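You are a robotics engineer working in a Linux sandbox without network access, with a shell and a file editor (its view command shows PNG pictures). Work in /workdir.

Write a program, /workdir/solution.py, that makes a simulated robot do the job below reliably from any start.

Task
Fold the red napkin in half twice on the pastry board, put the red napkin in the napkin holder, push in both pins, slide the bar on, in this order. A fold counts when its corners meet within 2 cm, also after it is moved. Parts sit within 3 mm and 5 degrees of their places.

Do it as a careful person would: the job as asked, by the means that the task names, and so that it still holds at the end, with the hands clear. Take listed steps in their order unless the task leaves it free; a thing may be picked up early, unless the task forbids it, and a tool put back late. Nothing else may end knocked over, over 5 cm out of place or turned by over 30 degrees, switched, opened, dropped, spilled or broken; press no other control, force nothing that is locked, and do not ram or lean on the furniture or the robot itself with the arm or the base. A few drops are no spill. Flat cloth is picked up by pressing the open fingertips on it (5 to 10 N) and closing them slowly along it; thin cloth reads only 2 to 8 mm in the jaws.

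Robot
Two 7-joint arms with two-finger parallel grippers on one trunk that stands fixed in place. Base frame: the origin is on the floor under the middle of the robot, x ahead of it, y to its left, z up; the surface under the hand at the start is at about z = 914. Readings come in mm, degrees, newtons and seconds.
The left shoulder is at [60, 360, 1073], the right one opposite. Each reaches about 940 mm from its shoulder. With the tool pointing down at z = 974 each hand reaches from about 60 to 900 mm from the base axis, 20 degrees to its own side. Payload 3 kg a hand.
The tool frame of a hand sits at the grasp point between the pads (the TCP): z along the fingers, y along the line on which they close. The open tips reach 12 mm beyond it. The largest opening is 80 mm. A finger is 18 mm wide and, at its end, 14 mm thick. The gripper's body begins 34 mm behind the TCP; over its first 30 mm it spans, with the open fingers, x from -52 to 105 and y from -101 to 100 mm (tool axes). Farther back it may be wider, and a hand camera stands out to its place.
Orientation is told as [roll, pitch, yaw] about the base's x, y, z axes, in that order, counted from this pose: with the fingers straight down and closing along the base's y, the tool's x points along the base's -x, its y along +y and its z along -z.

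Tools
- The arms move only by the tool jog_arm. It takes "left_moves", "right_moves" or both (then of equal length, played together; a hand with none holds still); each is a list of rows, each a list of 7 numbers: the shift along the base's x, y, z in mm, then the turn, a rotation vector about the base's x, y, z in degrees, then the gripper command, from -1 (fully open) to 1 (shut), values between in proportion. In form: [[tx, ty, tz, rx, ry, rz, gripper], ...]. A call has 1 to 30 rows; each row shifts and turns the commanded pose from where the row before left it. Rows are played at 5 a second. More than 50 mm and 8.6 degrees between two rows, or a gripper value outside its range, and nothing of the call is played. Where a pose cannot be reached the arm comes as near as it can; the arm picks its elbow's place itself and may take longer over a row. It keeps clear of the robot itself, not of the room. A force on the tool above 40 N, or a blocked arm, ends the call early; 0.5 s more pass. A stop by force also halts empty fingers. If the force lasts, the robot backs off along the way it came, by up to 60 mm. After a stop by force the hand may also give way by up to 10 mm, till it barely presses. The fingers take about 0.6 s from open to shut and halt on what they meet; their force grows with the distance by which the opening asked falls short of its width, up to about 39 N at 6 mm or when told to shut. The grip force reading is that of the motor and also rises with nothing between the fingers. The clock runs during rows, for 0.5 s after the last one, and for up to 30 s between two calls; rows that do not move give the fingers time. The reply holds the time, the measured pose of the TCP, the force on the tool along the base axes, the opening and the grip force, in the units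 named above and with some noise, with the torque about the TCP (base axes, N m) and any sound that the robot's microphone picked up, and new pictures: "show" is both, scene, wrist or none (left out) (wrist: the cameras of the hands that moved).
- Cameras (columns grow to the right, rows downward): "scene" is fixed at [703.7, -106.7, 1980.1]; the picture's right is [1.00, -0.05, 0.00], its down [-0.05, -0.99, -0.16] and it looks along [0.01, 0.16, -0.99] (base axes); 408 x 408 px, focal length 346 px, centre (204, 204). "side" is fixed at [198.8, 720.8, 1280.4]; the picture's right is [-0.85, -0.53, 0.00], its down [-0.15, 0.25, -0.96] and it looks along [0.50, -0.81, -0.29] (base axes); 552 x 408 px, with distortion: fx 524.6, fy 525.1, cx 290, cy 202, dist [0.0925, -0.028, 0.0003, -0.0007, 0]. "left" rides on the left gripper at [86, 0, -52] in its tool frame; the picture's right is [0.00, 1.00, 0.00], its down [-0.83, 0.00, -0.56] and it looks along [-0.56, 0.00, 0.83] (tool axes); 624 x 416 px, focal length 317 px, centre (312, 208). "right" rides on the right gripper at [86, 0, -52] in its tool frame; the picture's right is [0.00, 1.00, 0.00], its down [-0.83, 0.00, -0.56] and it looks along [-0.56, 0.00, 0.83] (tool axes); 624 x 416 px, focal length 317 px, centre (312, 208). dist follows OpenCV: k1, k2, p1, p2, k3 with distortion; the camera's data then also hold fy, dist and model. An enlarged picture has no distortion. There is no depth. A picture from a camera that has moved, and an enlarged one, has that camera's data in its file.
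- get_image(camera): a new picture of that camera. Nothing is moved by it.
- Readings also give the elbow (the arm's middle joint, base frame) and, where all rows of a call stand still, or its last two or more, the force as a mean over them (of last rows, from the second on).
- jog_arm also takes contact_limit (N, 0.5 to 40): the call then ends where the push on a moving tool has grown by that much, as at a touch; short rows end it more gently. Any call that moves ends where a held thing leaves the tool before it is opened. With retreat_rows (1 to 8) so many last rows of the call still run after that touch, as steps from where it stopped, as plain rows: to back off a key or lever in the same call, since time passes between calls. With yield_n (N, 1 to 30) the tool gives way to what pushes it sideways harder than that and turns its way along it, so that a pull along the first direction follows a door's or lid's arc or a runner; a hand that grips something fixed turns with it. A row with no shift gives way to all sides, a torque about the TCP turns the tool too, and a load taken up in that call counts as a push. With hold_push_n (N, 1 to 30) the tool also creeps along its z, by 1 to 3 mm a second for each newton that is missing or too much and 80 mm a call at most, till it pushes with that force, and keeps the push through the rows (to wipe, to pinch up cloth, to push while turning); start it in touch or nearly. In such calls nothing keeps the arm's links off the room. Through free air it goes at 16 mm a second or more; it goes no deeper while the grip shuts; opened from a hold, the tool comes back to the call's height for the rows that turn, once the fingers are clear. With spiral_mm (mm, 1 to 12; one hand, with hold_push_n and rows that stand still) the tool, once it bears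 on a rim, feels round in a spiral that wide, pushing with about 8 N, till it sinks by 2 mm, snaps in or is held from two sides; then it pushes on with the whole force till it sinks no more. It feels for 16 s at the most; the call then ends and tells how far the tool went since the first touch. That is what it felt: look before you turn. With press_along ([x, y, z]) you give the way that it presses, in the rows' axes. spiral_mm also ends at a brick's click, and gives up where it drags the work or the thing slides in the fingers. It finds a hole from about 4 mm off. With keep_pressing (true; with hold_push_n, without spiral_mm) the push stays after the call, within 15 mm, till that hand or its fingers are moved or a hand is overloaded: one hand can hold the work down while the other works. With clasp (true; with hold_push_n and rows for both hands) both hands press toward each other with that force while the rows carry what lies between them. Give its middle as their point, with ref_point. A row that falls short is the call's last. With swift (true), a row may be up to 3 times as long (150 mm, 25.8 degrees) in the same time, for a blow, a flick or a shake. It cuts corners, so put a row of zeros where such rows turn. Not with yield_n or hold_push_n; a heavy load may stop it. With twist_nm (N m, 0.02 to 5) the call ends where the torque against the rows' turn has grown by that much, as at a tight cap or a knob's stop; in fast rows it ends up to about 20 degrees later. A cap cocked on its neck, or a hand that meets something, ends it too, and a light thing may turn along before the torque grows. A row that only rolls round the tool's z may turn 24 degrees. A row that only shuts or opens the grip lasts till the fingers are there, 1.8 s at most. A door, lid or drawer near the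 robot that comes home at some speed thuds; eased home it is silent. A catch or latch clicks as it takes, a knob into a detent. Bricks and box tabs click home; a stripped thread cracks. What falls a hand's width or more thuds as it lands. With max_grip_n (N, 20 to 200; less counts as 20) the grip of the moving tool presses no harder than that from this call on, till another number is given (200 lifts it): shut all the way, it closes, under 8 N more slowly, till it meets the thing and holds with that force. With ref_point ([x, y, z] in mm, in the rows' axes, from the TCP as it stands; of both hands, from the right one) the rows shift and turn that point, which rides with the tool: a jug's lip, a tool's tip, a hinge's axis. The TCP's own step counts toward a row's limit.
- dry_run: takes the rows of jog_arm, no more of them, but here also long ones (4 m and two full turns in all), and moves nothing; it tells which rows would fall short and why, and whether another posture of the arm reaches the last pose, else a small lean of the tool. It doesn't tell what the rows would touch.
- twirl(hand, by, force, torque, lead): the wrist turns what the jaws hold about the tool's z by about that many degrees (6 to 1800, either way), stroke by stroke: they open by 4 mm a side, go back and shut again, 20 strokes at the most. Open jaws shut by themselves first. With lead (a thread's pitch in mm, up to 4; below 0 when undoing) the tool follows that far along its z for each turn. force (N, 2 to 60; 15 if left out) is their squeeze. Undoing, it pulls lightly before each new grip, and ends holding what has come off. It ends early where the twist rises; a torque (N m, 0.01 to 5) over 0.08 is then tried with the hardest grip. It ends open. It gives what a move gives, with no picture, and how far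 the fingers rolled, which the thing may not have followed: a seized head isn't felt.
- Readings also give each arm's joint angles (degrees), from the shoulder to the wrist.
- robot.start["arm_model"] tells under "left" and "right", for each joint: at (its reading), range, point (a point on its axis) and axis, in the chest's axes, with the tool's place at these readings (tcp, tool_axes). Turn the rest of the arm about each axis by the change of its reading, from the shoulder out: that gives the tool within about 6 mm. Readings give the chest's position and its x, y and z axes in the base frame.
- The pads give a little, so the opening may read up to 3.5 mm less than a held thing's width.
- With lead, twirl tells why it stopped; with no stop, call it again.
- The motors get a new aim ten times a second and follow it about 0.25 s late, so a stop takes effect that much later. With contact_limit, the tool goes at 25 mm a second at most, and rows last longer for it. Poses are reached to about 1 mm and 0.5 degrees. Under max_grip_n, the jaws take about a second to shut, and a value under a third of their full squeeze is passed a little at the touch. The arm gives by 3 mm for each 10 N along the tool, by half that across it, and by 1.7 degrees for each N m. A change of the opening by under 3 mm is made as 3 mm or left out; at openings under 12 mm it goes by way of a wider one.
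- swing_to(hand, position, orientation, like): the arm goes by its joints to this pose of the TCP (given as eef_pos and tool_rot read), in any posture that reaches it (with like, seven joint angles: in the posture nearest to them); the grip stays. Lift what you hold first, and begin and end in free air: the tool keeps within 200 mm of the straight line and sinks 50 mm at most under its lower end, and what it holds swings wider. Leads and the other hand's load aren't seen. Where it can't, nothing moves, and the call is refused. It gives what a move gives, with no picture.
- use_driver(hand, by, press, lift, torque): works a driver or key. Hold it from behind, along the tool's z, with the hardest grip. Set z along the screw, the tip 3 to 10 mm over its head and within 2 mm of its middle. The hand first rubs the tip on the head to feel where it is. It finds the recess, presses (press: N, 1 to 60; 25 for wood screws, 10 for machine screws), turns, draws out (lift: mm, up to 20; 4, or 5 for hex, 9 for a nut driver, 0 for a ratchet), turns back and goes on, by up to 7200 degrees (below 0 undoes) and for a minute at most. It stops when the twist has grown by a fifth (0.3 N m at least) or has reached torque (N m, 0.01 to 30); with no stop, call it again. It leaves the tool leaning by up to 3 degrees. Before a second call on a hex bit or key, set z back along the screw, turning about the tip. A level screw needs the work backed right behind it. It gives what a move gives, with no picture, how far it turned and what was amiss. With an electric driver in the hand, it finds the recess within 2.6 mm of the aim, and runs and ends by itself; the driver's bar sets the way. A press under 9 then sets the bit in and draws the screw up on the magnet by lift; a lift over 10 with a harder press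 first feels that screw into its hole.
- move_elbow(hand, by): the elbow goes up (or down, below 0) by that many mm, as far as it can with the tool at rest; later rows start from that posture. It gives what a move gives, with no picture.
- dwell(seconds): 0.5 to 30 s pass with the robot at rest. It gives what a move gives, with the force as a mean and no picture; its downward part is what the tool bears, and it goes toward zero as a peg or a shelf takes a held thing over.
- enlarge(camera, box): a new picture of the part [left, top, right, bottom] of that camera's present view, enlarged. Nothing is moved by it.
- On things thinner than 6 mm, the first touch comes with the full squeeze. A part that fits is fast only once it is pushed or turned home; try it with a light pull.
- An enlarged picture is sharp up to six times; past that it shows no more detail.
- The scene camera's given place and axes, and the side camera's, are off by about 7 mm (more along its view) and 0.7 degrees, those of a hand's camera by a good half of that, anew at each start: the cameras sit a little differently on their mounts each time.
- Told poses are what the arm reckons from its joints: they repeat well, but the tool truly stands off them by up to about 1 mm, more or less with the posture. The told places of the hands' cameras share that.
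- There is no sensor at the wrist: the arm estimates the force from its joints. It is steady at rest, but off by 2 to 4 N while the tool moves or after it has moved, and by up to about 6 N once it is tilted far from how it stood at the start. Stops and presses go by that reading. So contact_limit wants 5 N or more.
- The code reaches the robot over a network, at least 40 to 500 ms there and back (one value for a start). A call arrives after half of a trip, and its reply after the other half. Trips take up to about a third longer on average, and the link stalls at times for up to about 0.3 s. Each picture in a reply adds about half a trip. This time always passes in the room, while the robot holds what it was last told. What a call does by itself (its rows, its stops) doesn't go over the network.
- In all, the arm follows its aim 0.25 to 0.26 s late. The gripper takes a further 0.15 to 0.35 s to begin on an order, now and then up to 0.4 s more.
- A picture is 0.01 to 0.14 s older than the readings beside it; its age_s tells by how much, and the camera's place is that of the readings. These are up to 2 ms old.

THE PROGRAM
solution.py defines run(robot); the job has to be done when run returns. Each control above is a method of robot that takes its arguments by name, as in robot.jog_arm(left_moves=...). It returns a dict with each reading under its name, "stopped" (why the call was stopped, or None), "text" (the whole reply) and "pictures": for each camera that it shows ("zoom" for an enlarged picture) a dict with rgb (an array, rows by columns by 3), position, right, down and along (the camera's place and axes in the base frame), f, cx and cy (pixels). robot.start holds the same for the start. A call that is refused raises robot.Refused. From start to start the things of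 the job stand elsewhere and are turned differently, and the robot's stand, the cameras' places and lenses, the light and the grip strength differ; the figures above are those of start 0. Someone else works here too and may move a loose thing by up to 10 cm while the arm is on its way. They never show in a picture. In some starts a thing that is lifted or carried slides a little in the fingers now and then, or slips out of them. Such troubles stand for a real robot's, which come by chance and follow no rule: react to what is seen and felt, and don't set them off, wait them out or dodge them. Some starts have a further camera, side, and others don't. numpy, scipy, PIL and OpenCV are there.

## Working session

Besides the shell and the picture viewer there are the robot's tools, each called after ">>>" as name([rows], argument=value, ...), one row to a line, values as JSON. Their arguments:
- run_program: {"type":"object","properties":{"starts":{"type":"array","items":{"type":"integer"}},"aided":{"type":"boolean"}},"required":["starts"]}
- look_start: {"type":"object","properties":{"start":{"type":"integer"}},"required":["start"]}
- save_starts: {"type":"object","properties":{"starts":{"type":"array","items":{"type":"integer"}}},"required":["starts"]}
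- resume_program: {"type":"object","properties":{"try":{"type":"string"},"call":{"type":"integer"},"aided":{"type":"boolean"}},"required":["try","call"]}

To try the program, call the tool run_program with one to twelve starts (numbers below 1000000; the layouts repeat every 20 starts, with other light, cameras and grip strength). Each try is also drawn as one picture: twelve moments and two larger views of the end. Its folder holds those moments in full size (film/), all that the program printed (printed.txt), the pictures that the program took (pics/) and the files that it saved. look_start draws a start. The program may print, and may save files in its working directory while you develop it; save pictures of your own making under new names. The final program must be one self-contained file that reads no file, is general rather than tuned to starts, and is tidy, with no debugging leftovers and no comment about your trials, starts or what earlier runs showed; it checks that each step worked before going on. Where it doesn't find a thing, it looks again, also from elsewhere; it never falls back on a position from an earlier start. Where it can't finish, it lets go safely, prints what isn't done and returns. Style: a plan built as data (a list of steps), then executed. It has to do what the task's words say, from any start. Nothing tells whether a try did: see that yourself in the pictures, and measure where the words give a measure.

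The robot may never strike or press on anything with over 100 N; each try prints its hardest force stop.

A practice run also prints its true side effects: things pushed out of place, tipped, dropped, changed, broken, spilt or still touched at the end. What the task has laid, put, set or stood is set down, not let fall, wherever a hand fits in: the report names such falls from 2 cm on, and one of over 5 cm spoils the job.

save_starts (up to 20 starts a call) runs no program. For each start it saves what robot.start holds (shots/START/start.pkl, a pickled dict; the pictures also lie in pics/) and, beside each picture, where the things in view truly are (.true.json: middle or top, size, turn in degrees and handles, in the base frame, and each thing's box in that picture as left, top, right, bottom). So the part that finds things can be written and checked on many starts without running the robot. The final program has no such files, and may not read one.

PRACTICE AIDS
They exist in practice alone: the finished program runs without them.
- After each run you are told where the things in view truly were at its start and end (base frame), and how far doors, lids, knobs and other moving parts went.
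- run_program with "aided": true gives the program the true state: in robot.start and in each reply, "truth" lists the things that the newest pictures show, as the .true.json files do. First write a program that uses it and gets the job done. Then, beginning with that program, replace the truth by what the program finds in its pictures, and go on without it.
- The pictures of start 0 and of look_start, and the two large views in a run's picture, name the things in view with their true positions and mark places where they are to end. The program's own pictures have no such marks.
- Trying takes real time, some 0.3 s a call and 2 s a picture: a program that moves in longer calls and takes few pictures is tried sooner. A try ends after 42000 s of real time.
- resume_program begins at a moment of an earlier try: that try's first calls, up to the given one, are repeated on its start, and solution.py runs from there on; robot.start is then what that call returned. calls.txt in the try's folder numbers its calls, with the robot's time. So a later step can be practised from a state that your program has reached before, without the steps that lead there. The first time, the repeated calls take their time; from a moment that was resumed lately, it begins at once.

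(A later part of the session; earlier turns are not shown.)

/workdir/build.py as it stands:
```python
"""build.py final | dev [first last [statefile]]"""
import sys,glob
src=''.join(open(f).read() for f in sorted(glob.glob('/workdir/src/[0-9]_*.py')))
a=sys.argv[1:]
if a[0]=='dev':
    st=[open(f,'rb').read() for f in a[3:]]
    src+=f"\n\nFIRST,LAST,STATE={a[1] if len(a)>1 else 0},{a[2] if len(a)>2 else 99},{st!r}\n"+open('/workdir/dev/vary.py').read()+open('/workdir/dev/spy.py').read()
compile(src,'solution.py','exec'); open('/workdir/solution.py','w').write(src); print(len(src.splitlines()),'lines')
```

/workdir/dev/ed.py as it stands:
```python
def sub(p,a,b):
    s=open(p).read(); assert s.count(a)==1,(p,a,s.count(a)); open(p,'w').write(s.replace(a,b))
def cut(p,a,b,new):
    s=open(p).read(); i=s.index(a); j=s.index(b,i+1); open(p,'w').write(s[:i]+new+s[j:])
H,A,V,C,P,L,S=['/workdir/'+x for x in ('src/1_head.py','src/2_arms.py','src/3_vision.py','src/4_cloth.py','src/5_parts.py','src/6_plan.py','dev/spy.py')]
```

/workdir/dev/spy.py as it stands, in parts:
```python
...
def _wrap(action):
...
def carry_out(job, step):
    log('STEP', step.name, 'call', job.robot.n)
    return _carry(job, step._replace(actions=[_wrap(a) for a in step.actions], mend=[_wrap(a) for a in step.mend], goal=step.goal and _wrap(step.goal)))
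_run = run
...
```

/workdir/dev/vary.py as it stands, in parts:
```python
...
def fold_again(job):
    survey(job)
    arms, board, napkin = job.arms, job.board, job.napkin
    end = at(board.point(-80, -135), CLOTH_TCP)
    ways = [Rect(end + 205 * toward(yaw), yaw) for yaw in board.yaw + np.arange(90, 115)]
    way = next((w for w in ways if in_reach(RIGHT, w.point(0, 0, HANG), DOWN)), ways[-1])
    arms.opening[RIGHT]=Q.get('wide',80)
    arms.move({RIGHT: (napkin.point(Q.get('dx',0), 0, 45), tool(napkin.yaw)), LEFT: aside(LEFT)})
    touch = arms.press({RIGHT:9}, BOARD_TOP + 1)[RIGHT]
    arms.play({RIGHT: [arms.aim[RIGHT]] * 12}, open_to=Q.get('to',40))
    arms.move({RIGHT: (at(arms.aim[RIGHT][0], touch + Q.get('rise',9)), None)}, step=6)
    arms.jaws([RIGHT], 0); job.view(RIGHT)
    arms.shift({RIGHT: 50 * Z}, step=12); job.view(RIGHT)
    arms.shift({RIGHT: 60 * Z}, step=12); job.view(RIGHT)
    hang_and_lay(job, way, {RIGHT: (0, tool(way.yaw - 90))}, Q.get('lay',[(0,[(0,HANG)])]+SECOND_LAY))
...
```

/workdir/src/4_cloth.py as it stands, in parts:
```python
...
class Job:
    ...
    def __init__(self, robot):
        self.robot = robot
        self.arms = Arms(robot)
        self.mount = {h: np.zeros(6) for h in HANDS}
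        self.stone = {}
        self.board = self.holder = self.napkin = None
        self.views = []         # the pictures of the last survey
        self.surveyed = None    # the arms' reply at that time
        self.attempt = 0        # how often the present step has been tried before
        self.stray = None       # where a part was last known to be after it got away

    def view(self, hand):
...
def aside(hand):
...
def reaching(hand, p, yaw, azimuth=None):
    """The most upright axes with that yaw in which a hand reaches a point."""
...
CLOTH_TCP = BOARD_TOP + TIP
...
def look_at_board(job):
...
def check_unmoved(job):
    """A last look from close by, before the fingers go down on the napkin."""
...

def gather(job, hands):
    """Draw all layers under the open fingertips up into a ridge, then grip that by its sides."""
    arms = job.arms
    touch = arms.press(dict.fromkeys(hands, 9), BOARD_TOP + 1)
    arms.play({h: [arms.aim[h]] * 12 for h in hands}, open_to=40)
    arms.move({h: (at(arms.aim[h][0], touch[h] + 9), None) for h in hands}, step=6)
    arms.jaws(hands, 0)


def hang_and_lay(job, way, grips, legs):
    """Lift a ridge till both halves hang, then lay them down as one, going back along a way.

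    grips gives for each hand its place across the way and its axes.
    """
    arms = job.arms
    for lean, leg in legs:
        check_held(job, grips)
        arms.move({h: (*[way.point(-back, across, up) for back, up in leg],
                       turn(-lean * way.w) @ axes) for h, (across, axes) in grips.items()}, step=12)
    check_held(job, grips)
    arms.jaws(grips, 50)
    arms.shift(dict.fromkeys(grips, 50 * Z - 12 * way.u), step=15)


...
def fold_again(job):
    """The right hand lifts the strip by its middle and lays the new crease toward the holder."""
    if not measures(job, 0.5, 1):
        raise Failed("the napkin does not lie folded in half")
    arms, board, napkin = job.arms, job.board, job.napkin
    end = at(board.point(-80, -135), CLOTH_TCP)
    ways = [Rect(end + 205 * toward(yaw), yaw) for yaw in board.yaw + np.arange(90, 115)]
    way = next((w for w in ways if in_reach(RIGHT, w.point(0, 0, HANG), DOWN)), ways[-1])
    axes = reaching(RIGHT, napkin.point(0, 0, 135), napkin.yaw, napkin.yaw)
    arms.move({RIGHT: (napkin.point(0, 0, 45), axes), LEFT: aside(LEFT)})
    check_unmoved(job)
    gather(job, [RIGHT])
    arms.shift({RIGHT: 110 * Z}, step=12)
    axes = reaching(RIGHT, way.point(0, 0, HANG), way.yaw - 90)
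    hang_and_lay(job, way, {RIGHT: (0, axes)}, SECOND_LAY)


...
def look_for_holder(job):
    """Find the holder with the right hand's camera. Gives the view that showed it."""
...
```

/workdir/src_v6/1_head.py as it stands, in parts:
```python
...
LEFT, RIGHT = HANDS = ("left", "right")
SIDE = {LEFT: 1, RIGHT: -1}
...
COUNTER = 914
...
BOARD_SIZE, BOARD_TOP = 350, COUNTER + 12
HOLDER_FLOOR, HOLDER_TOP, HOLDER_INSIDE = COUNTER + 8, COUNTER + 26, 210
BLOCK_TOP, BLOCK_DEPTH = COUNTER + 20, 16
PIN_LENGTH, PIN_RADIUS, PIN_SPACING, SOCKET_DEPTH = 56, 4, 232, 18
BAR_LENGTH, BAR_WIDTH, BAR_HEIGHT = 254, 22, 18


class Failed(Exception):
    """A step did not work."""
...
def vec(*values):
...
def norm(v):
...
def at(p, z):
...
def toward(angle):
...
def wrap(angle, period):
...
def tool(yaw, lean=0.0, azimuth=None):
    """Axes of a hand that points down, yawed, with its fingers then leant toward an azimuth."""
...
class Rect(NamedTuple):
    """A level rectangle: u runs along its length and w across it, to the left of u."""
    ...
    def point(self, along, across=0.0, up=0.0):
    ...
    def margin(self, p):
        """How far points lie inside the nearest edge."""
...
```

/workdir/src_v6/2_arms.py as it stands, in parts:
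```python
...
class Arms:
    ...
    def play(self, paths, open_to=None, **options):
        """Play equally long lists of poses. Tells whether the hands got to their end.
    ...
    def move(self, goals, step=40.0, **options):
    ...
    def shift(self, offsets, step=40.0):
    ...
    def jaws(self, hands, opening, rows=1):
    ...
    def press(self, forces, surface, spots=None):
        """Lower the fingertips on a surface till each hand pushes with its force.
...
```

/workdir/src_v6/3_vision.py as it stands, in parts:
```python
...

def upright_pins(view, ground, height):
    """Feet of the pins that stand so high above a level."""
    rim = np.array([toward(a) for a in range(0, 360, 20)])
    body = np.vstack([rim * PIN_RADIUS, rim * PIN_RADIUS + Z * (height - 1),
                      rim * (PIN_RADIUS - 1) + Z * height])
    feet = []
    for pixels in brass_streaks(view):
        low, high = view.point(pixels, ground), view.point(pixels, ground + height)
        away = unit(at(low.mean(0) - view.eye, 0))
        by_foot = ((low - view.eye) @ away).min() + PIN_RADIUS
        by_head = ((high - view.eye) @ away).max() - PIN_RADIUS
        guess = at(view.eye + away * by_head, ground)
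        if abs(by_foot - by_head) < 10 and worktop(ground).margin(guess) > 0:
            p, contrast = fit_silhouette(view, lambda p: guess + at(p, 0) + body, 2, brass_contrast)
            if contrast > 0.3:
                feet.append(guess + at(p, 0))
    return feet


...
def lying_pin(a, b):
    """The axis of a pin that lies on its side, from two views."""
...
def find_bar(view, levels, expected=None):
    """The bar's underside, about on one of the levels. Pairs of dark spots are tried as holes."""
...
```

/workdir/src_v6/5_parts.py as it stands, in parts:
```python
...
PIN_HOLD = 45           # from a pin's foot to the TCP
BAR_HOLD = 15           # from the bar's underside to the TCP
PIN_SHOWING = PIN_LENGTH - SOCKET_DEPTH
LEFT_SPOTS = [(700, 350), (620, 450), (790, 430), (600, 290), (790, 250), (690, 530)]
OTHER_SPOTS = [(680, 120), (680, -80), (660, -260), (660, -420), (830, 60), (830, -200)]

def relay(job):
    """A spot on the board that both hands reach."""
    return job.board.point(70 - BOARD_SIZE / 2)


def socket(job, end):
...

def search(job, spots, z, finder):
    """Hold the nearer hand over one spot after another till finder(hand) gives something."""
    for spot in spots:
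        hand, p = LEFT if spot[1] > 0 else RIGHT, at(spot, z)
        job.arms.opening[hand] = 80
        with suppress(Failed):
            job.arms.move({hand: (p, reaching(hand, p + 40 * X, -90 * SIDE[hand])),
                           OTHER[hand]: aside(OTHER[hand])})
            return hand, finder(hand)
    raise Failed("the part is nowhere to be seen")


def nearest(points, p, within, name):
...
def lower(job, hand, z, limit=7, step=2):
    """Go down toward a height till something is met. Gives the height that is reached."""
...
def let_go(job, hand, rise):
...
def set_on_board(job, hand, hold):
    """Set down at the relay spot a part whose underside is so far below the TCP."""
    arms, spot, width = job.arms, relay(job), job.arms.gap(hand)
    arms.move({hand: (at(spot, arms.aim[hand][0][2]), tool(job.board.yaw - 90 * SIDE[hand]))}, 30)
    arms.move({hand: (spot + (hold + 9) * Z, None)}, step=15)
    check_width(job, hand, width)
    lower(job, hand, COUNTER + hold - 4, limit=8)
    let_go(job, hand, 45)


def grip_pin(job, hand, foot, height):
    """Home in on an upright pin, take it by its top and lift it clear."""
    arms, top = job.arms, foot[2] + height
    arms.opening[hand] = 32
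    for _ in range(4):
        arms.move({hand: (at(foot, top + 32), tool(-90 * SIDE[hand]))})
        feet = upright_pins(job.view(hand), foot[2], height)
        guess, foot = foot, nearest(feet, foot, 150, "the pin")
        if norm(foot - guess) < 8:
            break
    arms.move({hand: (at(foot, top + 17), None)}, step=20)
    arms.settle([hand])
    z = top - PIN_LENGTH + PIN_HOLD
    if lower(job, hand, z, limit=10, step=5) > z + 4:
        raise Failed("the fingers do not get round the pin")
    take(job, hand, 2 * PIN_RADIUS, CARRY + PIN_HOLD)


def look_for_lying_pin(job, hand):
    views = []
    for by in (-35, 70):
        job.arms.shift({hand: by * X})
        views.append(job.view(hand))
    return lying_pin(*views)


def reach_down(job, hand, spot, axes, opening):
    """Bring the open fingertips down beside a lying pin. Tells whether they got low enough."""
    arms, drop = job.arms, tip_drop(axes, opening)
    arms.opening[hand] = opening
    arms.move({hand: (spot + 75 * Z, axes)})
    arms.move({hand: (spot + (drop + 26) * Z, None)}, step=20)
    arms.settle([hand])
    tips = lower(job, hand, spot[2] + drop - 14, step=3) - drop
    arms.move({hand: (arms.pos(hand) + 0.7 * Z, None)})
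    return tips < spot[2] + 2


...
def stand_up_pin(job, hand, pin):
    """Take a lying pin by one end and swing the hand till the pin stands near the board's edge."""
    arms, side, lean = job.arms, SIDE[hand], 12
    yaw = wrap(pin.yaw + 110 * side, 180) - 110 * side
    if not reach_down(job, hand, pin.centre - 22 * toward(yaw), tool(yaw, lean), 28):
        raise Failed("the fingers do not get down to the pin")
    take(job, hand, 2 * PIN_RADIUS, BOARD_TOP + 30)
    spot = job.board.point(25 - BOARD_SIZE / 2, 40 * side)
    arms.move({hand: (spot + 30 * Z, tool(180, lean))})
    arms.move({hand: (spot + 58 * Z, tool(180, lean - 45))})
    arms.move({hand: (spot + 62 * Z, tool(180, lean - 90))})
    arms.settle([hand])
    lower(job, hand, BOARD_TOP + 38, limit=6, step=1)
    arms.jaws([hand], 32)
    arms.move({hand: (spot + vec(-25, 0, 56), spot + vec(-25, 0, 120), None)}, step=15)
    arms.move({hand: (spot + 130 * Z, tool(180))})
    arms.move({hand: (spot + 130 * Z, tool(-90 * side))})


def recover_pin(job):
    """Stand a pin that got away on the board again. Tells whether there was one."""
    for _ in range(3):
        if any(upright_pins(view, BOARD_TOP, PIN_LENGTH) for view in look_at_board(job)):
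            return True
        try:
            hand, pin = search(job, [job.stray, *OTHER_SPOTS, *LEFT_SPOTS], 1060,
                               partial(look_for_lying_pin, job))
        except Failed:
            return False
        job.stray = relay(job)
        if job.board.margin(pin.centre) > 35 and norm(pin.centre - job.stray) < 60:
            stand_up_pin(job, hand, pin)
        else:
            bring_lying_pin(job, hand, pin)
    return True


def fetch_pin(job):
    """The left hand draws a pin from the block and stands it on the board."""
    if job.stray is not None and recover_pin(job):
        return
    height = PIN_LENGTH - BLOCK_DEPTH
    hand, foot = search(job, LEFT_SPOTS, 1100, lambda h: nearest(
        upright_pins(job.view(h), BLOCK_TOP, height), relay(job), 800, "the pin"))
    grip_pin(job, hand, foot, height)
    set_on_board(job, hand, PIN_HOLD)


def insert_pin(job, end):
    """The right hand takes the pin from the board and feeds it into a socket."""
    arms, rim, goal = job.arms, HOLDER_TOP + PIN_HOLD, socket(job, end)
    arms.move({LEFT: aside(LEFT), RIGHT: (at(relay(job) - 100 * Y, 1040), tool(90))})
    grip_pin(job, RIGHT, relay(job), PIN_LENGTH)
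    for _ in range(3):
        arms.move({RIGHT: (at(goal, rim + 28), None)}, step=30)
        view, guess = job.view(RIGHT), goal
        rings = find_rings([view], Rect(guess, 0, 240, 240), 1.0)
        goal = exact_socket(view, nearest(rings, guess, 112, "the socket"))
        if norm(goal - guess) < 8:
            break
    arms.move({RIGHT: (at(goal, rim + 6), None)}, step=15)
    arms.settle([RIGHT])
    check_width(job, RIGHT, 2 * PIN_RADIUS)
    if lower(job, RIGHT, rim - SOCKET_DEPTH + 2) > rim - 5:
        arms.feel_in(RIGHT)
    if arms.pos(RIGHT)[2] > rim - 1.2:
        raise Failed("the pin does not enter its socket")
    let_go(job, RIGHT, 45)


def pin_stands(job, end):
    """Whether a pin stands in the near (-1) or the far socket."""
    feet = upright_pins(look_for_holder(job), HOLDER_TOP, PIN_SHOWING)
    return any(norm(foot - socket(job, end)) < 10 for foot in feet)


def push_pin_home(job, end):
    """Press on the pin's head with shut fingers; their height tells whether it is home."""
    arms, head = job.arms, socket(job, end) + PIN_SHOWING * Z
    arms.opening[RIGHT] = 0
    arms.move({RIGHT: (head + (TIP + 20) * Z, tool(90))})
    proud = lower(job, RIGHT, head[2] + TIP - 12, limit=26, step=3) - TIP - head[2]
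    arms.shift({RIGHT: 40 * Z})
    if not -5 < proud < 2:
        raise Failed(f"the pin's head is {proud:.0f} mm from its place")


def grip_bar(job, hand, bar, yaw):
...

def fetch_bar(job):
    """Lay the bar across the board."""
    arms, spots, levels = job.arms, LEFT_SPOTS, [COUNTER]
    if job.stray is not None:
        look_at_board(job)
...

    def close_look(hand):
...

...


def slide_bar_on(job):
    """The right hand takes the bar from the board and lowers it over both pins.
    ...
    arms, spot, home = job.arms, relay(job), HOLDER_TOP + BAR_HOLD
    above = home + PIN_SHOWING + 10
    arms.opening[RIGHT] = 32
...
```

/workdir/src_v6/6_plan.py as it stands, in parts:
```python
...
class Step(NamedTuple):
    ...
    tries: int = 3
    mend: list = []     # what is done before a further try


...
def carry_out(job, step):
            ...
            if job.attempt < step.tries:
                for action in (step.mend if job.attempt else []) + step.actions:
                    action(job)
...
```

```bash
cd /workdir && awk '/STEP put in the near pin/{f=1} f' runs/041_start71/log.txt | cut -c1-170 | grep -v 'FAILED no pin lies' | head -120; ls runs/041_start71/state* runs/041_start37/state* | tr '\n' ' '
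```

```text
STEP put in the near pin call 118
ACT pin_stands
  #119 t=193.3/4 | l 600.2,329.5,1089.7 r-0,0,-90 F0.1,-0.8,-0.7 g31.7 | r 688.7,-344.8,1094.5 r0,-0,90 F-1,-1.4,-1.4 g79.6  
    view v120_pin_stands_r
    = find_holder [688.5,-300 yaw 0.0 210x210]
    = upright_pins [[804.7, -299.7, 940.0]]
GOAL pin_stands False [682,-291 yaw 2.0 137x129]
ACT fetch_pin
  #121 t=196.2/6 | l 699.7,349.7,1099.3 r-0,0,-90 F-0.3,-0.6,0.5 g80.0 | r 599.7,-330,1089.9 r0,-0,90 F-0.9,-0.9,-1.7 g79.6  
    view v122_fetch_pin_l
    = upright_pins [[600.0, 404.0, 934.0]]
  #123 t=198.5/6 | l 599.2,403.5,1005.9 r0,0,-90 F2.2,-0.8,0.9 g32.1  
    view v124_fetch_pin_l
    = upright_pins [[598.3, 406.5, 934.0]]
  #125 t=200.3/4 | l 598.2,406,990.7 r-0,0,-90 F1.3,-0.6,1.2 g32.1  
  #126 t=202.4/6 | l 597.5,406.4,963.3 r-0,0,-90 F1.1,-1.3,2.3 g32.1 {'contact_limit': 10} 
  #127 t=204.0/5 | l 597.6,406.4,963.3 r-0,0,-90 F1.3,-1.3,2.1 g7.8  
  #128 t=205.5/6 | l 597.7,406.3,992.6 r-0,0,-90 F0.9,0,-2.3 g7.8  
  #129 t=209.0/16 | l 629.7,19.8,992.6 r0,-0,-88 F0.6,0.2,-0.9 g7.8  
  #130 t=210.0/5 | l 628.7,20,979.8 r0,-0,-88 F-0.5,-0.2,0.9 g7.8  
  #131 t=212.6/13 | l 628.5,20,970.7 r0,-0,-88 F0.1,-0.2,1.7 g7.8 {'contact_limit': 8} stopped in row 8 (left hand): the force on the tool changed by as much as was asked
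   >> stopped in row 8 (left hand): the force on the tool changed by as much as was asked; the commanded pose now lies on the row's line, as far along as the tool got
  #132 t=214.0/5 | l 628.6,20,970.7 r0,-0,-88 F0.1,-0.1,1.8 g31.7  
  #133 t=215.5/5 | l 629.1,20.4,1015.7 r0,-0,-88 F1.1,-0.8,-0.8 g31.7  
ACT insert_pin
  #134 t=218.2/7 | l 599.9,329.4,1090.4 r0,-0,-90 F1,-2.2,0.6 g31.7 | r 630.1,-78.5,1039.1 r0,0,90 F-1.9,-1.6,-0.4 g79.6  
  #135 t=220.1/5 | r 629.8,20.9,1013.5 r0,0,90 F-2,0.3,0.1 g31.7  
      T brass pin 629,18,954 y-103.0 t0; 806,-300,950 y-105.0 t0; 
      T pin block 621,397,924 y-19.0 t0; 
    view v136_insert_pin_r
    = upright_pins [[628.7, 17.5, 926.0]]
  #137 t=221.7/3 | r 628.5,17.4,998.4 r0,0,90 F-1.7,-0.4,0.8 g31.7  
  #138 t=222.7/2 | r 628.4,17.2,998.8 r-0,-0,90 F-2.5,-0.4,-0.3 g31.7  
  #139 t=223.9/3 | r 629,18.4,998.8 r0,0,90 F-1.4,-2.1,-1 g31.7  
  #140 t=225.0/3 | r 628.4,17.2,999.6 r0,-0,90 F-1.3,-1.4,-0.5 g31.7  
  #141 t=227.0/5 | r 628.8,17.3,971.3 r0,-0,90 F-1.8,0,-0.7 g31.7 {'contact_limit': 10} 
  #142 t=228.5/5 | r 628.8,17.3,971 r0,-0,90 F-1.7,0,-0.8 g7.8  
  #143 t=229.7/5 | r 628.5,16.8,993.3 r0,-0,90 F-0.8,-1.8,-2.8 g7.8  
  #144 t=231.5/6 | r 605.9,-108.4,1000.8 r0,-0,90 F0.5,0.1,-1.2 g0.0  stopped in row 5 (right hand): the held thing left the tool; the commanded pose is now the measured 
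   >> stopped in row 5 (right hand): the held thing left the tool; the commanded pose is now the measured one
FAIL insert_pin Failed('stopped in row 5 (right hand): the held thing left the tool; the commanded pose is now the measured one') 
  #145 t=232.9/4 | l 599.9,329.6,1090.3 r0,0,-90 F1.4,-0.5,0.4 g61.8  
  #146 t=234.0/3 | l 599.9,329.6,1090.3 r0,0,-90 F1.3,-0.4,0.4 g61.8  
  #147 t=235.4/3 | r 606.1,-108.6,1001 r0,-0,90 F0.5,0.3,-1.5 g30.0  
  #148 t=236.5/2 | r 606.1,-108.8,1039.8 r0,-0,90 F-0.5,-1,-0.1 g30.0  
ACT pin_stands
  #149 t=238.7/6 | l 599.7,329.6,1090.4 r0,0,-90 F1.4,-1.1,1.1 g61.8 | r 688.9,-345.4,1095.9 r0,-0,90 F0.7,0.2,1.3 g80.0  
      T brass pin 605,-61,930 y-28.0 t90; 806,-300,950 y-105.0 t0; 
    view v150_pin_stands_r
    = find_holder [688.5,-300.5 yaw -0.2 210x210]
    = upright_pins [[804.9, -299.8, 940.0]]
GOAL pin_stands False [682,-291 yaw 2.0 137x129]
ACT fetch_pin
  #151 t=241.6/6 | l 700,129.7,1131.6 r0,0,-90 F0.9,-0.6,-0.5 g79.6 | r 699.7,-130.2,1130.9 r0,-0,90 F-1.1,-2.5,1.6 g80.0  
    view v152_fetch_pin_l
    view v153_fetch_pin_r
    = find_board [734.6,24.5 yaw 1.9 350x350]
    = upright_pins []
    = upright_pins []
  #154 t=246.1/9 | l 599.9,328.4,1090 r0,0,-90 F0.4,-0.4,0.5 g79.6 | r 606.4,-108.7,1060.1 r0,-0,90 F0,-1,-0.1 g80.0  
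  #155 t=247.2/3 | r 571.7,-109.1,1060.2 r-0,0,90 F0.8,0.1,1.1 g80.0  
    view v156_fetch_pin_r
  #157 t=249.1/4 | r 641.4,-109.1,1059.7 r0,0,90 F-2.8,-1,-1.6 g80.0  
    view v158_fetch_pin_r
    = lying_pin [603.7,-60.6 yaw 62.5 56x8]
  #159 t=252.1/7 | r 604.3,-60.6,1004.2 r0,-0,153 F-0.7,-2.2,-0.1 g68.0  
  #160 t=253.3/3 | r 604,-60.9,966.8 r0,-0,152 F-2,0.3,-0.4 g68.0  
  #161 t=254.4/2 | r 604,-61,967 r-0,0,152 F-1.5,-0.4,-1 g68.0  
  #162 t=255.4/2 | r 603,-60.2,966 r0,0,153 F0.4,-0.5,-0.7 g68.0  
  #163 t=256.5/2 | r 604.2,-60.8,967.2 r0,-0,152 F-2.5,-0.2,-0.6 g68.0  
  #164 t=259.9/7 | r 604.1,-59.8,938.2 r0,-0,152 F-0.5,-0.3,0.6 g68.0 {'contact_limit': 7} stopped in row 13 (right hand): the force on the tool changed by as much as was
   >> stopped in row 13 (right hand): the force on the tool changed by as much as was asked; the commanded pose now lies on the row's line, as far along as the tool got
  #165 t=261.0/3 | r 603.6,-60.8,938.3 r0,-0,152 F-1.2,-0.3,-1.1 g68.0  
  #166 t=263.0/7 | r 603.5,-60.6,938.5 r0,-0,152 F-0.7,-1.4,0.3 g55.3  
  #167 t=264.3/4 | r 603.7,-60.6,960 r0,-0,152 F-0.1,-0.7,-1.7 g55.3  
  #168 t=266.7/10 | r 629.3,20.5,960 r-0,0,92 F-0.7,-0.4,-0.6 g55.3  
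  #169 t=267.9/5 | r 629.2,20.8,946.5 r-0,0,92 F-0.3,0.6,-0.3 g55.3  
  #170 t=270.3/9 | r 629.7,20.9,938 r0,0,92 F-1.3,-1.3,-0.4 g55.3 {'contact_limit': 8} stopped in row 8 (right hand): the force on the tool changed by as much as was aske
   >> stopped in row 8 (right hand): the force on the tool changed by as much as was asked; the commanded pose now lies on the row's line, as far along as the tool got
  #171 t=271.7/5 | r 629.8,21,938.1 r-0,0,92 F-1.2,-1.3,0.4 g65.4  
  #172 t=273.2/3 | r 629.9,20.1,982.8 r-0,0,92 F-2.2,-1.4,-2.2 g65.4  
  #173 t=276.0/6 | l 700.5,128.7,1130.2 r0,0,-90 F-0.1,0.7,0.5 g79.6 | r 699.7,-129.7,1130.8 r-0,-0,90 F-1,-0.8,-0.6 g80.0  
      T brass pin 630,20,930 y-88.0 t90; 806,-300,950 y-105.0 t0; 
    view v174_fetch_pin_l
    view v175_fetch_pin_r
    = find_board [734.7,24.3 yaw 1.9 350x350]
    = upright_pins []
    = upright_pins []
  #176 t=280.2/7 | l 630,21.3,1060.1 r0,0,-90 F0.3,-1.3,-0.1 g79.6 | r 600.4,-329.3,1089.7 r-0,-0,90 F-1.2,-1.4,0.9 g80.0  
  #177 t=281.4/3 | l 594.6,21.7,1060.3 r0,0,-90 F0.8,0.2,1.4 g79.6  
    view v178_fetch_pin_l
  #179 t=283.2/4 | l 665.2,21.6,1060.4 r-0,0,-90 F-0.2,-0.1,1.2 g79.6  
    view v180_fetch_pin_l
    = lying_pin [628.7,18.6 yaw 3.1 56x8]
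  #181 t=286.9/9 | l 650.2,20.2,1001.9 r0,-12,-177 F1.1,-0.7,0.6 g28.5  
  #182 t=288.1/4 | l 650.5,20.1,966.1 r0,-12,-177 F0.2,-0.8,1.1 g28.5  
  #183 t=291.4/8 | l 651.2,20,939.8 r0,-12,-177 F1,-1.2,1.5 g28.5 {'contact_limit': 7} stopped in row 12 (left hand): the force on the tool changed by as much as was aske
   >> stopped in row 12 (left hand): the force on the tool changed by as much as was asked; the commanded pose now lies on the row's line, as far along as the tool got
  #184 t=292.4/3 | l 651.2,20,939.8 r0,-12,-177 F0.9,-1.3,1.2 g28.5  
  #185 t=294.2/6 | l 651.2,20.1,940.1 r0,-12,-177 F0.9,-1.5,0.6 g6.7  
  #186 t=295.4/5 | l 651.1,20.1,955.9 r0,-12,-177 F0.6,-0.5,-0.5 g6.7  
  #187 t=296.7/5 | l 582.7,59.7,955.2 r0,-12,180 F1.2,-0.7,0.8 g6.7  
  #188 t=298.8/8 | l 583.1,59.6,983.7 r-0,33,-180 F0.3,-0.7,-0.1 g6.7  
  #189 t=300.8/11 | l 582.9,60,988.5 r-1,78,179 F2,-0.3,3.5 g6.7  
  #190 t=301.9/3 | l 583.6,59.2,987.4 r0,78,-180 F1.2,-0.2,4 g6.7  
  #191 t=305.8/15 | l 583.1,58.5,975.4 r0,78,-179 F0.8,-0.6,6.6 g6.7 {'contact_limit': 6} stopped in row 16 (left hand): the force on the tool changed by as much as was a
   >> stopped in row 16 (left hand): the force on the tool changed by as much as was asked; the commanded pose now lies on the row's line, as far along as the tool got
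  #192 t=307.3/5 | l 583.2,58.5,975.3 r0,78,-180 F0.9,-0.5,6.5 g31.7  
  #193 t=309.6/6 | l 559.4,59.6,1046 r0,78,-180 F1.9,-0.4,3.8 g31.7  
  #194 t=312.6/5 | l 583.4,58.9,1055.7 r0,0,180 F-0.1,0.1,0.5 g31.7  
  #195 t=315.6/6 | l 583.8,59.9,1055.4 r0,0,-90 F1.8,-1.1,-0.5 g31.7  
  #196 t=318.5/5 | l 700.1,129.3,1129.8 r0,0,-90 F-0.1,-0.3,-0.1 g80.0 | r 700,-131.8,1130.7 r-0,-0,90 F-1,0.6,0.4 g80.0  
      T brass pin 594,58,954 y-14.0 t180; 806,-300,950 y-105.0 t0; 
    view v197_fetch_pin_l
    view v198_fetch_pin_r
    = find_board [734,24.5 yaw 2.0 350x350]
    = upright_pins [[594.2, 58.8, 926.0]]
ACT insert_pin
  #199 t=322.7/8 | l 600.5,329.1,1089.6 r0,0,-90 F0.9,-1.1,1.1 g80.0 | r 629.7,-80.7,1040.4 r-0,-0,90 F-0.7,-1.3,-0.7 g80.0  
  #200 t=324.2/4 | r 629.4,18.9,1013.9 r-0,0,90 F-1.1,-1.1,-0.9 g31.9  
runs/041_start37/state_0.pkl runs/041_start37/state_12.pkl runs/041_start37/state_15.pkl runs/041_start37/state_177.pkl runs/041_start37/state_179.pkl runs/041_start37/state_260.pkl runs/041_start37/state_273.pkl runs/041_start37/state_275.pkl runs/041_start37/state_278.pkl runs/041_start37/state_297.pkl runs/041_start37/state_299.pkl runs/041_start37/state_301.pkl runs/041_start37/state_304.pkl runs/041_start37/state_306.pkl runs/041_start37/state_321.pkl runs/041_start37/state_323.pkl runs/041_start37/state_33.pkl runs/041_start37/state_36.pkl runs/041_start37/state_407.pkl runs/041_start37/state_409.pkl runs/041_start37/state_412.pkl runs/041_start37/state_419.pkl runs/041_start37/state_421.pkl runs/041_start37/state_424.pkl runs/041_start37/state_431.pkl runs/041_start37/state_433.pkl runs/041_start37/state_436.pkl runs/041_start37/state_443.pkl runs/041_start37/state_445.pkl runs/041_start37/state_448.pkl runs/041_start37/state_455.pkl runs/041_start37/state_53.pkl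 runs/041_start37/state_56.pkl runs/041_start37/state_58.pkl runs/041_start37/state_75.pkl runs/041_start37/state_77.pkl runs/041_start37/state_79.pkl runs/041_start37/state_92.pkl runs/041_start37/state_94.pkl runs/041_start71/state_0.pkl runs/041_start71/state_111.pkl runs/041_start71/state_113.pkl runs/041_start71/state_115.pkl runs/041_start71/state_118.pkl runs/041_start71/state_12.pkl runs/041_start71/state_120.pkl runs/041_start71/state_133.pkl runs/041_start71/state_148.pkl runs/041_start71/state_15.pkl runs/041_start71/state_150.pkl runs/041_start71/state_198.pkl runs/041_start71/state_205.pkl runs/041_start71/state_207.pkl runs/041_start71/state_210.pkl runs/041_start71/state_217.pkl runs/041_start71/state_219.pkl runs/041_start71/state_222.pkl runs/041_start71/state_229.pkl runs/041_start71/state_231.pkl runs/041_start71/state_234.pkl runs/041_start71/state_241.pkl runs/041_start71/state_243.pkl runs/041_start71/state_246.pkl runs/041_start71/state_253.pkl runs/041_start71/state_33.pkl runs/041_start71/state_36.pkl runs/041_start71/state_52.pkl runs/041_start71/state_55.pkl runs/041_start71/state_57.pkl runs/041_start71/state_74.pkl runs/041_start71/state_76.pkl runs/041_start71/state_78.pkl runs/041_start71/state_92.pkl 
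```

```bash
cd /workdir && cat > /tmp/e1.py <<'EOF'
exec(open('dev/ed.py').read())
# ---- head
sub(H,'''BAR_LENGTH, BAR_WIDTH, BAR_HEIGHT = 254, 22, 18
''','''BAR_LENGTH, BAR_WIDTH, BAR_HEIGHT = 254, 22, 18
PIN_SHOWING = {BOARD_TOP: PIN_LENGTH, BLOCK_TOP: PIN_LENGTH - BLOCK_DEPTH,
               HOLDER_TOP: PIN_LENGTH - SOCKET_DEPTH}
''')
# ---- vision
sub(V,'''def upright_pins(view, ground, height):
    """Feet of the pins that stand so high above a level."""
''','''def upright_pins(view, ground):
    """Feet of the pins that stand on the board, in the block or in the holder."""
    height = PIN_SHOWING[ground]
''')
# ---- cloth
sub(C,'''        self.stray = None       # where a part was last known to be after it got away
''','''        self.last_seen = None   # where the part of the present step was last known to be
''')
cut(C,'def gather(job, hands):','def hang_and_lay','''def gather(job, hand):
    """Draw all layers under the open fingertips up into a ridge, then grip that by its sides."""
    arms = job.arms
    touch = arms.press({hand: 9}, BOARD_TOP + 1)[hand]
    arms.play({hand: [arms.aim[hand]] * 12}, open_to=38)
    arms.move({hand: (at(arms.aim[hand][0], touch + 5), None)}, step=6)
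    arms.jaws([hand], 0)


''')
sub(C,'''    end = at(board.point(-80, -135), CLOTH_TCP)''','''    end = at(board.point(-70, -135), CLOTH_TCP)''')
sub(C,'''    axes = reaching(RIGHT, napkin.point(0, 0, 135), napkin.yaw, napkin.yaw)
    arms.move({RIGHT: (napkin.point(0, 0, 45), axes), LEFT: aside(LEFT)})
    check_unmoved(job)
    gather(job, [RIGHT])''','''    axes = reaching(RIGHT, napkin.point(10, 0, 135), napkin.yaw, napkin.yaw)
    arms.move({RIGHT: (napkin.point(10, 0, 45), axes), LEFT: aside(LEFT)})
    check_unmoved(job)
    gather(job, RIGHT)''')
# ---- parts
sub(P,'PIN_SHOWING = PIN_LENGTH - SOCKET_DEPTH\n','')
cut(P,'LEFT_SPOTS = ','def relay','''SEARCH_SPOTS = [(700, 350), (620, 450), (790, 430), (600, 290), (790, 250), (690, 530),
                (680, 120), (680, -80), (660, -260), (660, -420), (830, 60), (830, -200)]


''')
sub(P,'''def search(job, spots, z, finder):
    """Hold the nearer hand over one spot after another till finder(hand) gives something."""
    for spot in spots:
''','''def search(job, z, finder):
    """Hold the nearer hand over one spot after another till finder(job, hand) gives something."""
    spots = SEARCH_SPOTS
    if job.last_seen is not None:
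        look_at_board(job)
        spots = [job.last_seen, *sorted(spots, key=lambda spot: norm(spot - job.last_seen[:2]))]
    for spot in spots:
''')
sub(P,'return hand, finder(hand)','return hand, finder(job, hand)')
sub(P,'''    lower(job, hand, COUNTER + hold - 4, limit=8)
    let_go(job, hand, 45)
''','''    lower(job, hand, COUNTER + hold - 4, limit=8)
    job.last_seen = spot
    let_go(job, hand, 45)
''')
sub(P,'''def grip_pin(job, hand, foot, height):''','''def grip_pin(job, hand, foot):''')
sub(P,'''    arms, top = job.arms, foot[2] + height
''','''    arms, top = job.arms, foot[2] + PIN_SHOWING[foot[2]]
''')
sub(P,'''        feet = upright_pins(job.view(hand), foot[2], height)
        guess, foot = foot, nearest(feet, foot, 150, "the pin")
''','''        guess, foot = foot, nearest(upright_pins(job.view(hand), foot[2]), foot, 150, "the pin")
''')
cut(P,'def look_for_lying_pin','def reach_down','''def look_for_pin(job, hand):
    """A pin that is not yet in the holder. Seen from above, an upright one has no length.

    It takes two views, since in a single one a lying pin can pass for an upright one.
    """
    views = []
    for by in (-35, 70):
        job.arms.shift({hand: by * X})
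        views.append(job.view(hand))
    feet = [p for ground in (BOARD_TOP, BLOCK_TOP)
            for p, q in itertools.product(*[upright_pins(view, ground) for view in views])
            if norm(p - q) < 7 and (job.board.margin(p) > 0) == (ground == BOARD_TOP)
            and min(norm(p - socket(job, end)) for end in (-1, 1)) > 20]
    if feet:
        return Rect(min(feet, key=lambda p: norm(p - relay(job))), 0)
    return lying_pin(*views)


''')
sub(P,'''    arms.jaws([hand], 32)
    arms.move({hand: (spot + vec(-25, 0, 56)''','''    arms.jaws([hand], 32)
    job.last_seen = spot
    arms.move({hand: (spot + vec(-25, 0, 56)''')
cut(P,'def recover_pin(job):','def insert_pin','''def fetch_pin(job):
    """Stand a pin on the board, out of the block or from wherever it has fallen."""
    for _ in range(5):
        hand, pin = search(job, 1080, look_for_pin)
        job.last_seen = pin.centre
        handy = job.board.margin(pin.centre) > 25 and norm(pin.centre - relay(job)) < 65
        if not pin.length:
            if not handy:
                grip_pin(job, hand, pin.centre)
                set_on_board(job, hand, PIN_HOLD)
            return
        (stand_up_pin if handy else bring_lying_pin)(job, hand, pin)
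    raise Failed("the pin does not stay upright")


''')
sub(P,'''    arms.move({LEFT: aside(LEFT), RIGHT: (at(relay(job) - 100 * Y, 1040), tool(90))})
    grip_pin(job, RIGHT, relay(job), PIN_LENGTH)
''','''    arms.move({LEFT: aside(LEFT), RIGHT: (at(relay(job) - 100 * Y, 1040), tool(90))})
    grip_pin(job, RIGHT, at(job.last_seen, BOARD_TOP))
''')
sub(P,'upright_pins(look_for_holder(job), HOLDER_TOP, PIN_SHOWING)','upright_pins(look_for_holder(job), HOLDER_TOP)')
sub(P,'socket(job, end) + PIN_SHOWING * Z','socket(job, end) + PIN_SHOWING[HOLDER_TOP] * Z')
sub(P,'above = home + PIN_SHOWING + 10','above = home + PIN_SHOWING[HOLDER_TOP] + 10')
cut(P,'def fetch_bar(job):','def slide_bar_on','''def look_for_bar(job, hand):
    """The bar, if it is in view, as a second look from close by shows it."""
    levels = [COUNTER, BOARD_TOP, HOLDER_TOP] if job.attempt else [COUNTER]
    bar = find_bar(job.view(hand), levels)
    for _ in range(3):
        across = wrap(bar.yaw + 90 + 45 * SIDE[hand], 180) - 45 * SIDE[hand]
        p = bar.centre - 30 * toward(across) + 125 * Z
        job.arms.move({hand: (p, reaching(hand, p, across))})
        guess, bar = bar, find_bar(job.view(hand), levels, bar.centre)
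        if norm(bar.centre - guess.centre) < 15:
            return bar
    raise Failed("the bar is not where it seemed to be")


def fetch_bar(job):
    """Lay the bar across the board."""
    hand, bar = search(job, 1120, look_for_bar)
    if norm(bar.centre - relay(job)) > 20 or abs(wrap(bar.yaw - 90, 180)) > 15:
        grip_bar(job, hand, bar, wrap(bar.yaw + 60 * SIDE[hand], 180) - 60 * SIDE[hand])
        set_on_board(job, hand, BAR_HOLD)


''')
# ---- plan
sub(L,'''    mend: list = []     # what is done before a further try
''','')
sub(L,'(step.mend if job.attempt else []) + step.actions','step.actions')
s=open(L).read().replace('job.stray','job.last_seen').replace('tries=6','tries=12'); open(L,'w').write(s)
sub(S,'''mend=[_wrap(a) for a in step.mend], ''','')
EOF
python3 /tmp/e1.py && grep -n 'stray\|LEFT_SPOTS\|OTHER_SPOTS' src/*.py; cp dev/vary1.py dev/vary.py
cat > dev/vary0.py <<'EOF'
SHOTS=[]
PROBE=[]
TRACE=['fit_mount','find_board','napkin_rect','agreement','find_holder','upright_pins','exact_socket','find_bar','bar_on_board','lying_pin','find_checks']
def VARY(key): pass
EOF
python3 build.py dev 7 99 runs/041_start71/state_148.pkl; sed -n '140,150p' runs/041_start71/calls.txt | cut -c1-150
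D=1 W=600 python3 grid.py v/g.png 2 runs/041_start71/v178*.png runs/041_start71/v158*.png && echo ok
```

```text
src/2_arms.py:46:            astray = any(norm(self.aim[h][0] - self.pos(h)) > 22 for h in paths)
src/2_arms.py:47:            if self.reply["stopped"] or "out of reach" in self.reply["text"] or astray:
1353 lines
140 225.0 s jog_arm
141 227.0 s jog_arm
142 228.5 s jog_arm
143 229.7 s jog_arm
144 231.5 s jog_arm
145 232.9 s jog_arm
146 234.0 s jog_arm
147 235.4 s jog_arm
148 236.5 s jog_arm
149 238.7 s jog_arm
150 239.1 s get_image
ok
```

View /workdir/v/g.png

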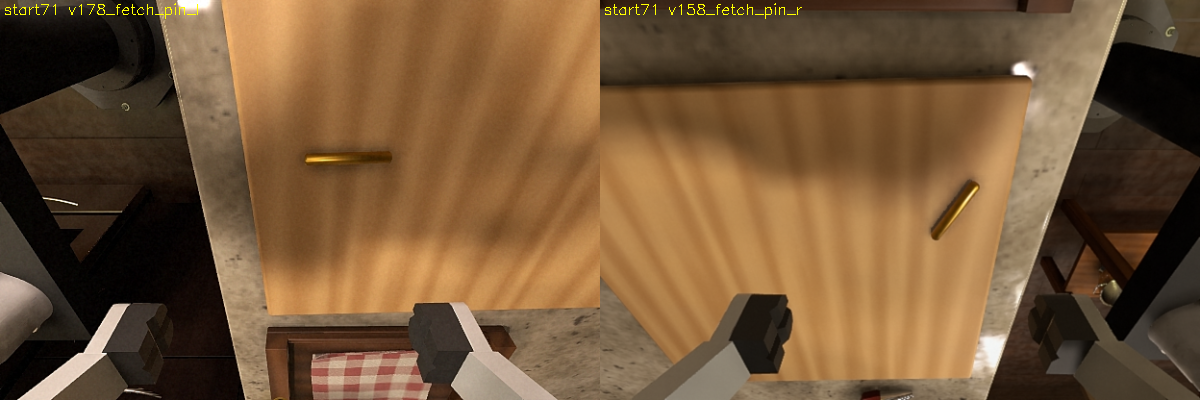

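>>> resume_program(try="041_start71", call=148, aided=true)

```text
start 71: the program ran to its end; ended at 1314 s after 532 calls; force stops 1, the hardest at 40 N; side effects: none; picture: runs/046_start71/film.png
truly, at the start (base frame, mm): red napkin middle [728.0, 9.0, 928.0], its own corners [[563.0, 133.0, 927.0], [596.0, -146.0, 927.0], [892.0, -120.0, 927.0], [858.0, 172.0, 927.0]], 98% lying open; pastry board top [736.0, 25.0, 926.0], turned -88.0 degrees; napkin holder top [690.0, -300.0, 922.0], turned 0.0 degrees; weight bar middle [727.0, 319.0, 923.0], turned 6.0 degrees; brass pin middle [599.0, 405.0, 946.0], turned -109.0 degrees; brass pin middle [647.0, 388.0, 946.0], turned -109.0 degrees; pin block middle [623.0, 396.0, 924.0], turned -19.0 degrees; bottle stopper middle [661.0, 253.0, 924.0], turned -174.0 degrees; pastry board middle [736.0, 25.0, 920.0], turned -88.0 degrees; napkin holder middle [690.0, -300.0, 927.0], turned 0.0 degrees
truly, at the end (base frame, mm): red napkin middle [690.0, -293.0, 924.0], its own corners [[755.0, -217.0, 925.0], [755.0, -218.0, 924.0], [760.0, -221.0, 923.0], [759.0, -219.0, 925.0]], 26% lying open; pastry board top [736.0, 25.0, 926.0], turned -88.0 degrees; napkin holder top [690.0, -300.0, 922.0], turned 0.0 degrees; weight bar middle [658.0, 1.0, 937.0], turned -87.0 degrees; brass pin middle [574.0, -300.0, 950.0], turned -15.0 degrees; brass pin middle [806.0, -300.0, 950.0], turned -105.0 degrees; napkin holder middle [690.0, -300.0, 927.0], turned 0.0 degrees; pin block middle [621.0, 397.0, 924.0], turned -19.0 degrees; bottle stopper middle [661.0, 253.0, 924.0], turned -174.0 degrees; cutlery drawer middle [736.0, -255.0, 786.0], slid to 0.0 (shut 0.0, open 380.0); towel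 drawer middle [737.0, 172.0, 787.0], slid to 0.0 (shut 0.0, open 380.0); pastry board middle [736.0, 25.0, 920.0], turned -88.0 degrees; wrap drawer middle [740.0, 527.0, 789.0], slid to 0.0 (shut 0.0, open 380.0); tea towel middle [960.0, 501.0, 917.0], its own corners [[793.0, 615.0, 915.0], [795.0, 611.0, 917.0], [802.0, 612.0, 918.0], [807.0, 612.0, 920.0]], 27% lying open
truly, parts that move: cutlery drawer slides from 0 (shut) to 380 (open) mm: 0 at the start, 0 to 0 on the way, 0 at the end; towel drawer slides from 0 (shut) to 380 (open) mm: 0 at the start, 0 to 0 on the way, 0 at the end; wrap drawer slides from 0 (shut) to 380 (open) mm: 0 at the start, 0 to 0 on the way, 0 at the end
slide the bar on: stopped in row 4 (right hand): the held thing left the tool; the commanded pose is now the measured one
slide the bar on: the part is nowhere to be seen
slide the bar on: the part is nowhere to be seen
slide the bar on: the part is nowhere to be seen
slide the bar on: the part is nowhere to be seen
slide the bar on: the part is nowhere to be seen
slide the bar on: the part is nowhere to be seen
slide the bar on: the part is nowhere to be seen
slide the bar on: the part is nowhere to be seen
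slide the bar on: the part is nowhere to be seen
slide the bar on: the part is nowhere to be seen
slide the bar on: the part is nowhere to be seen
Not done: slide the bar on; take the hands away
```

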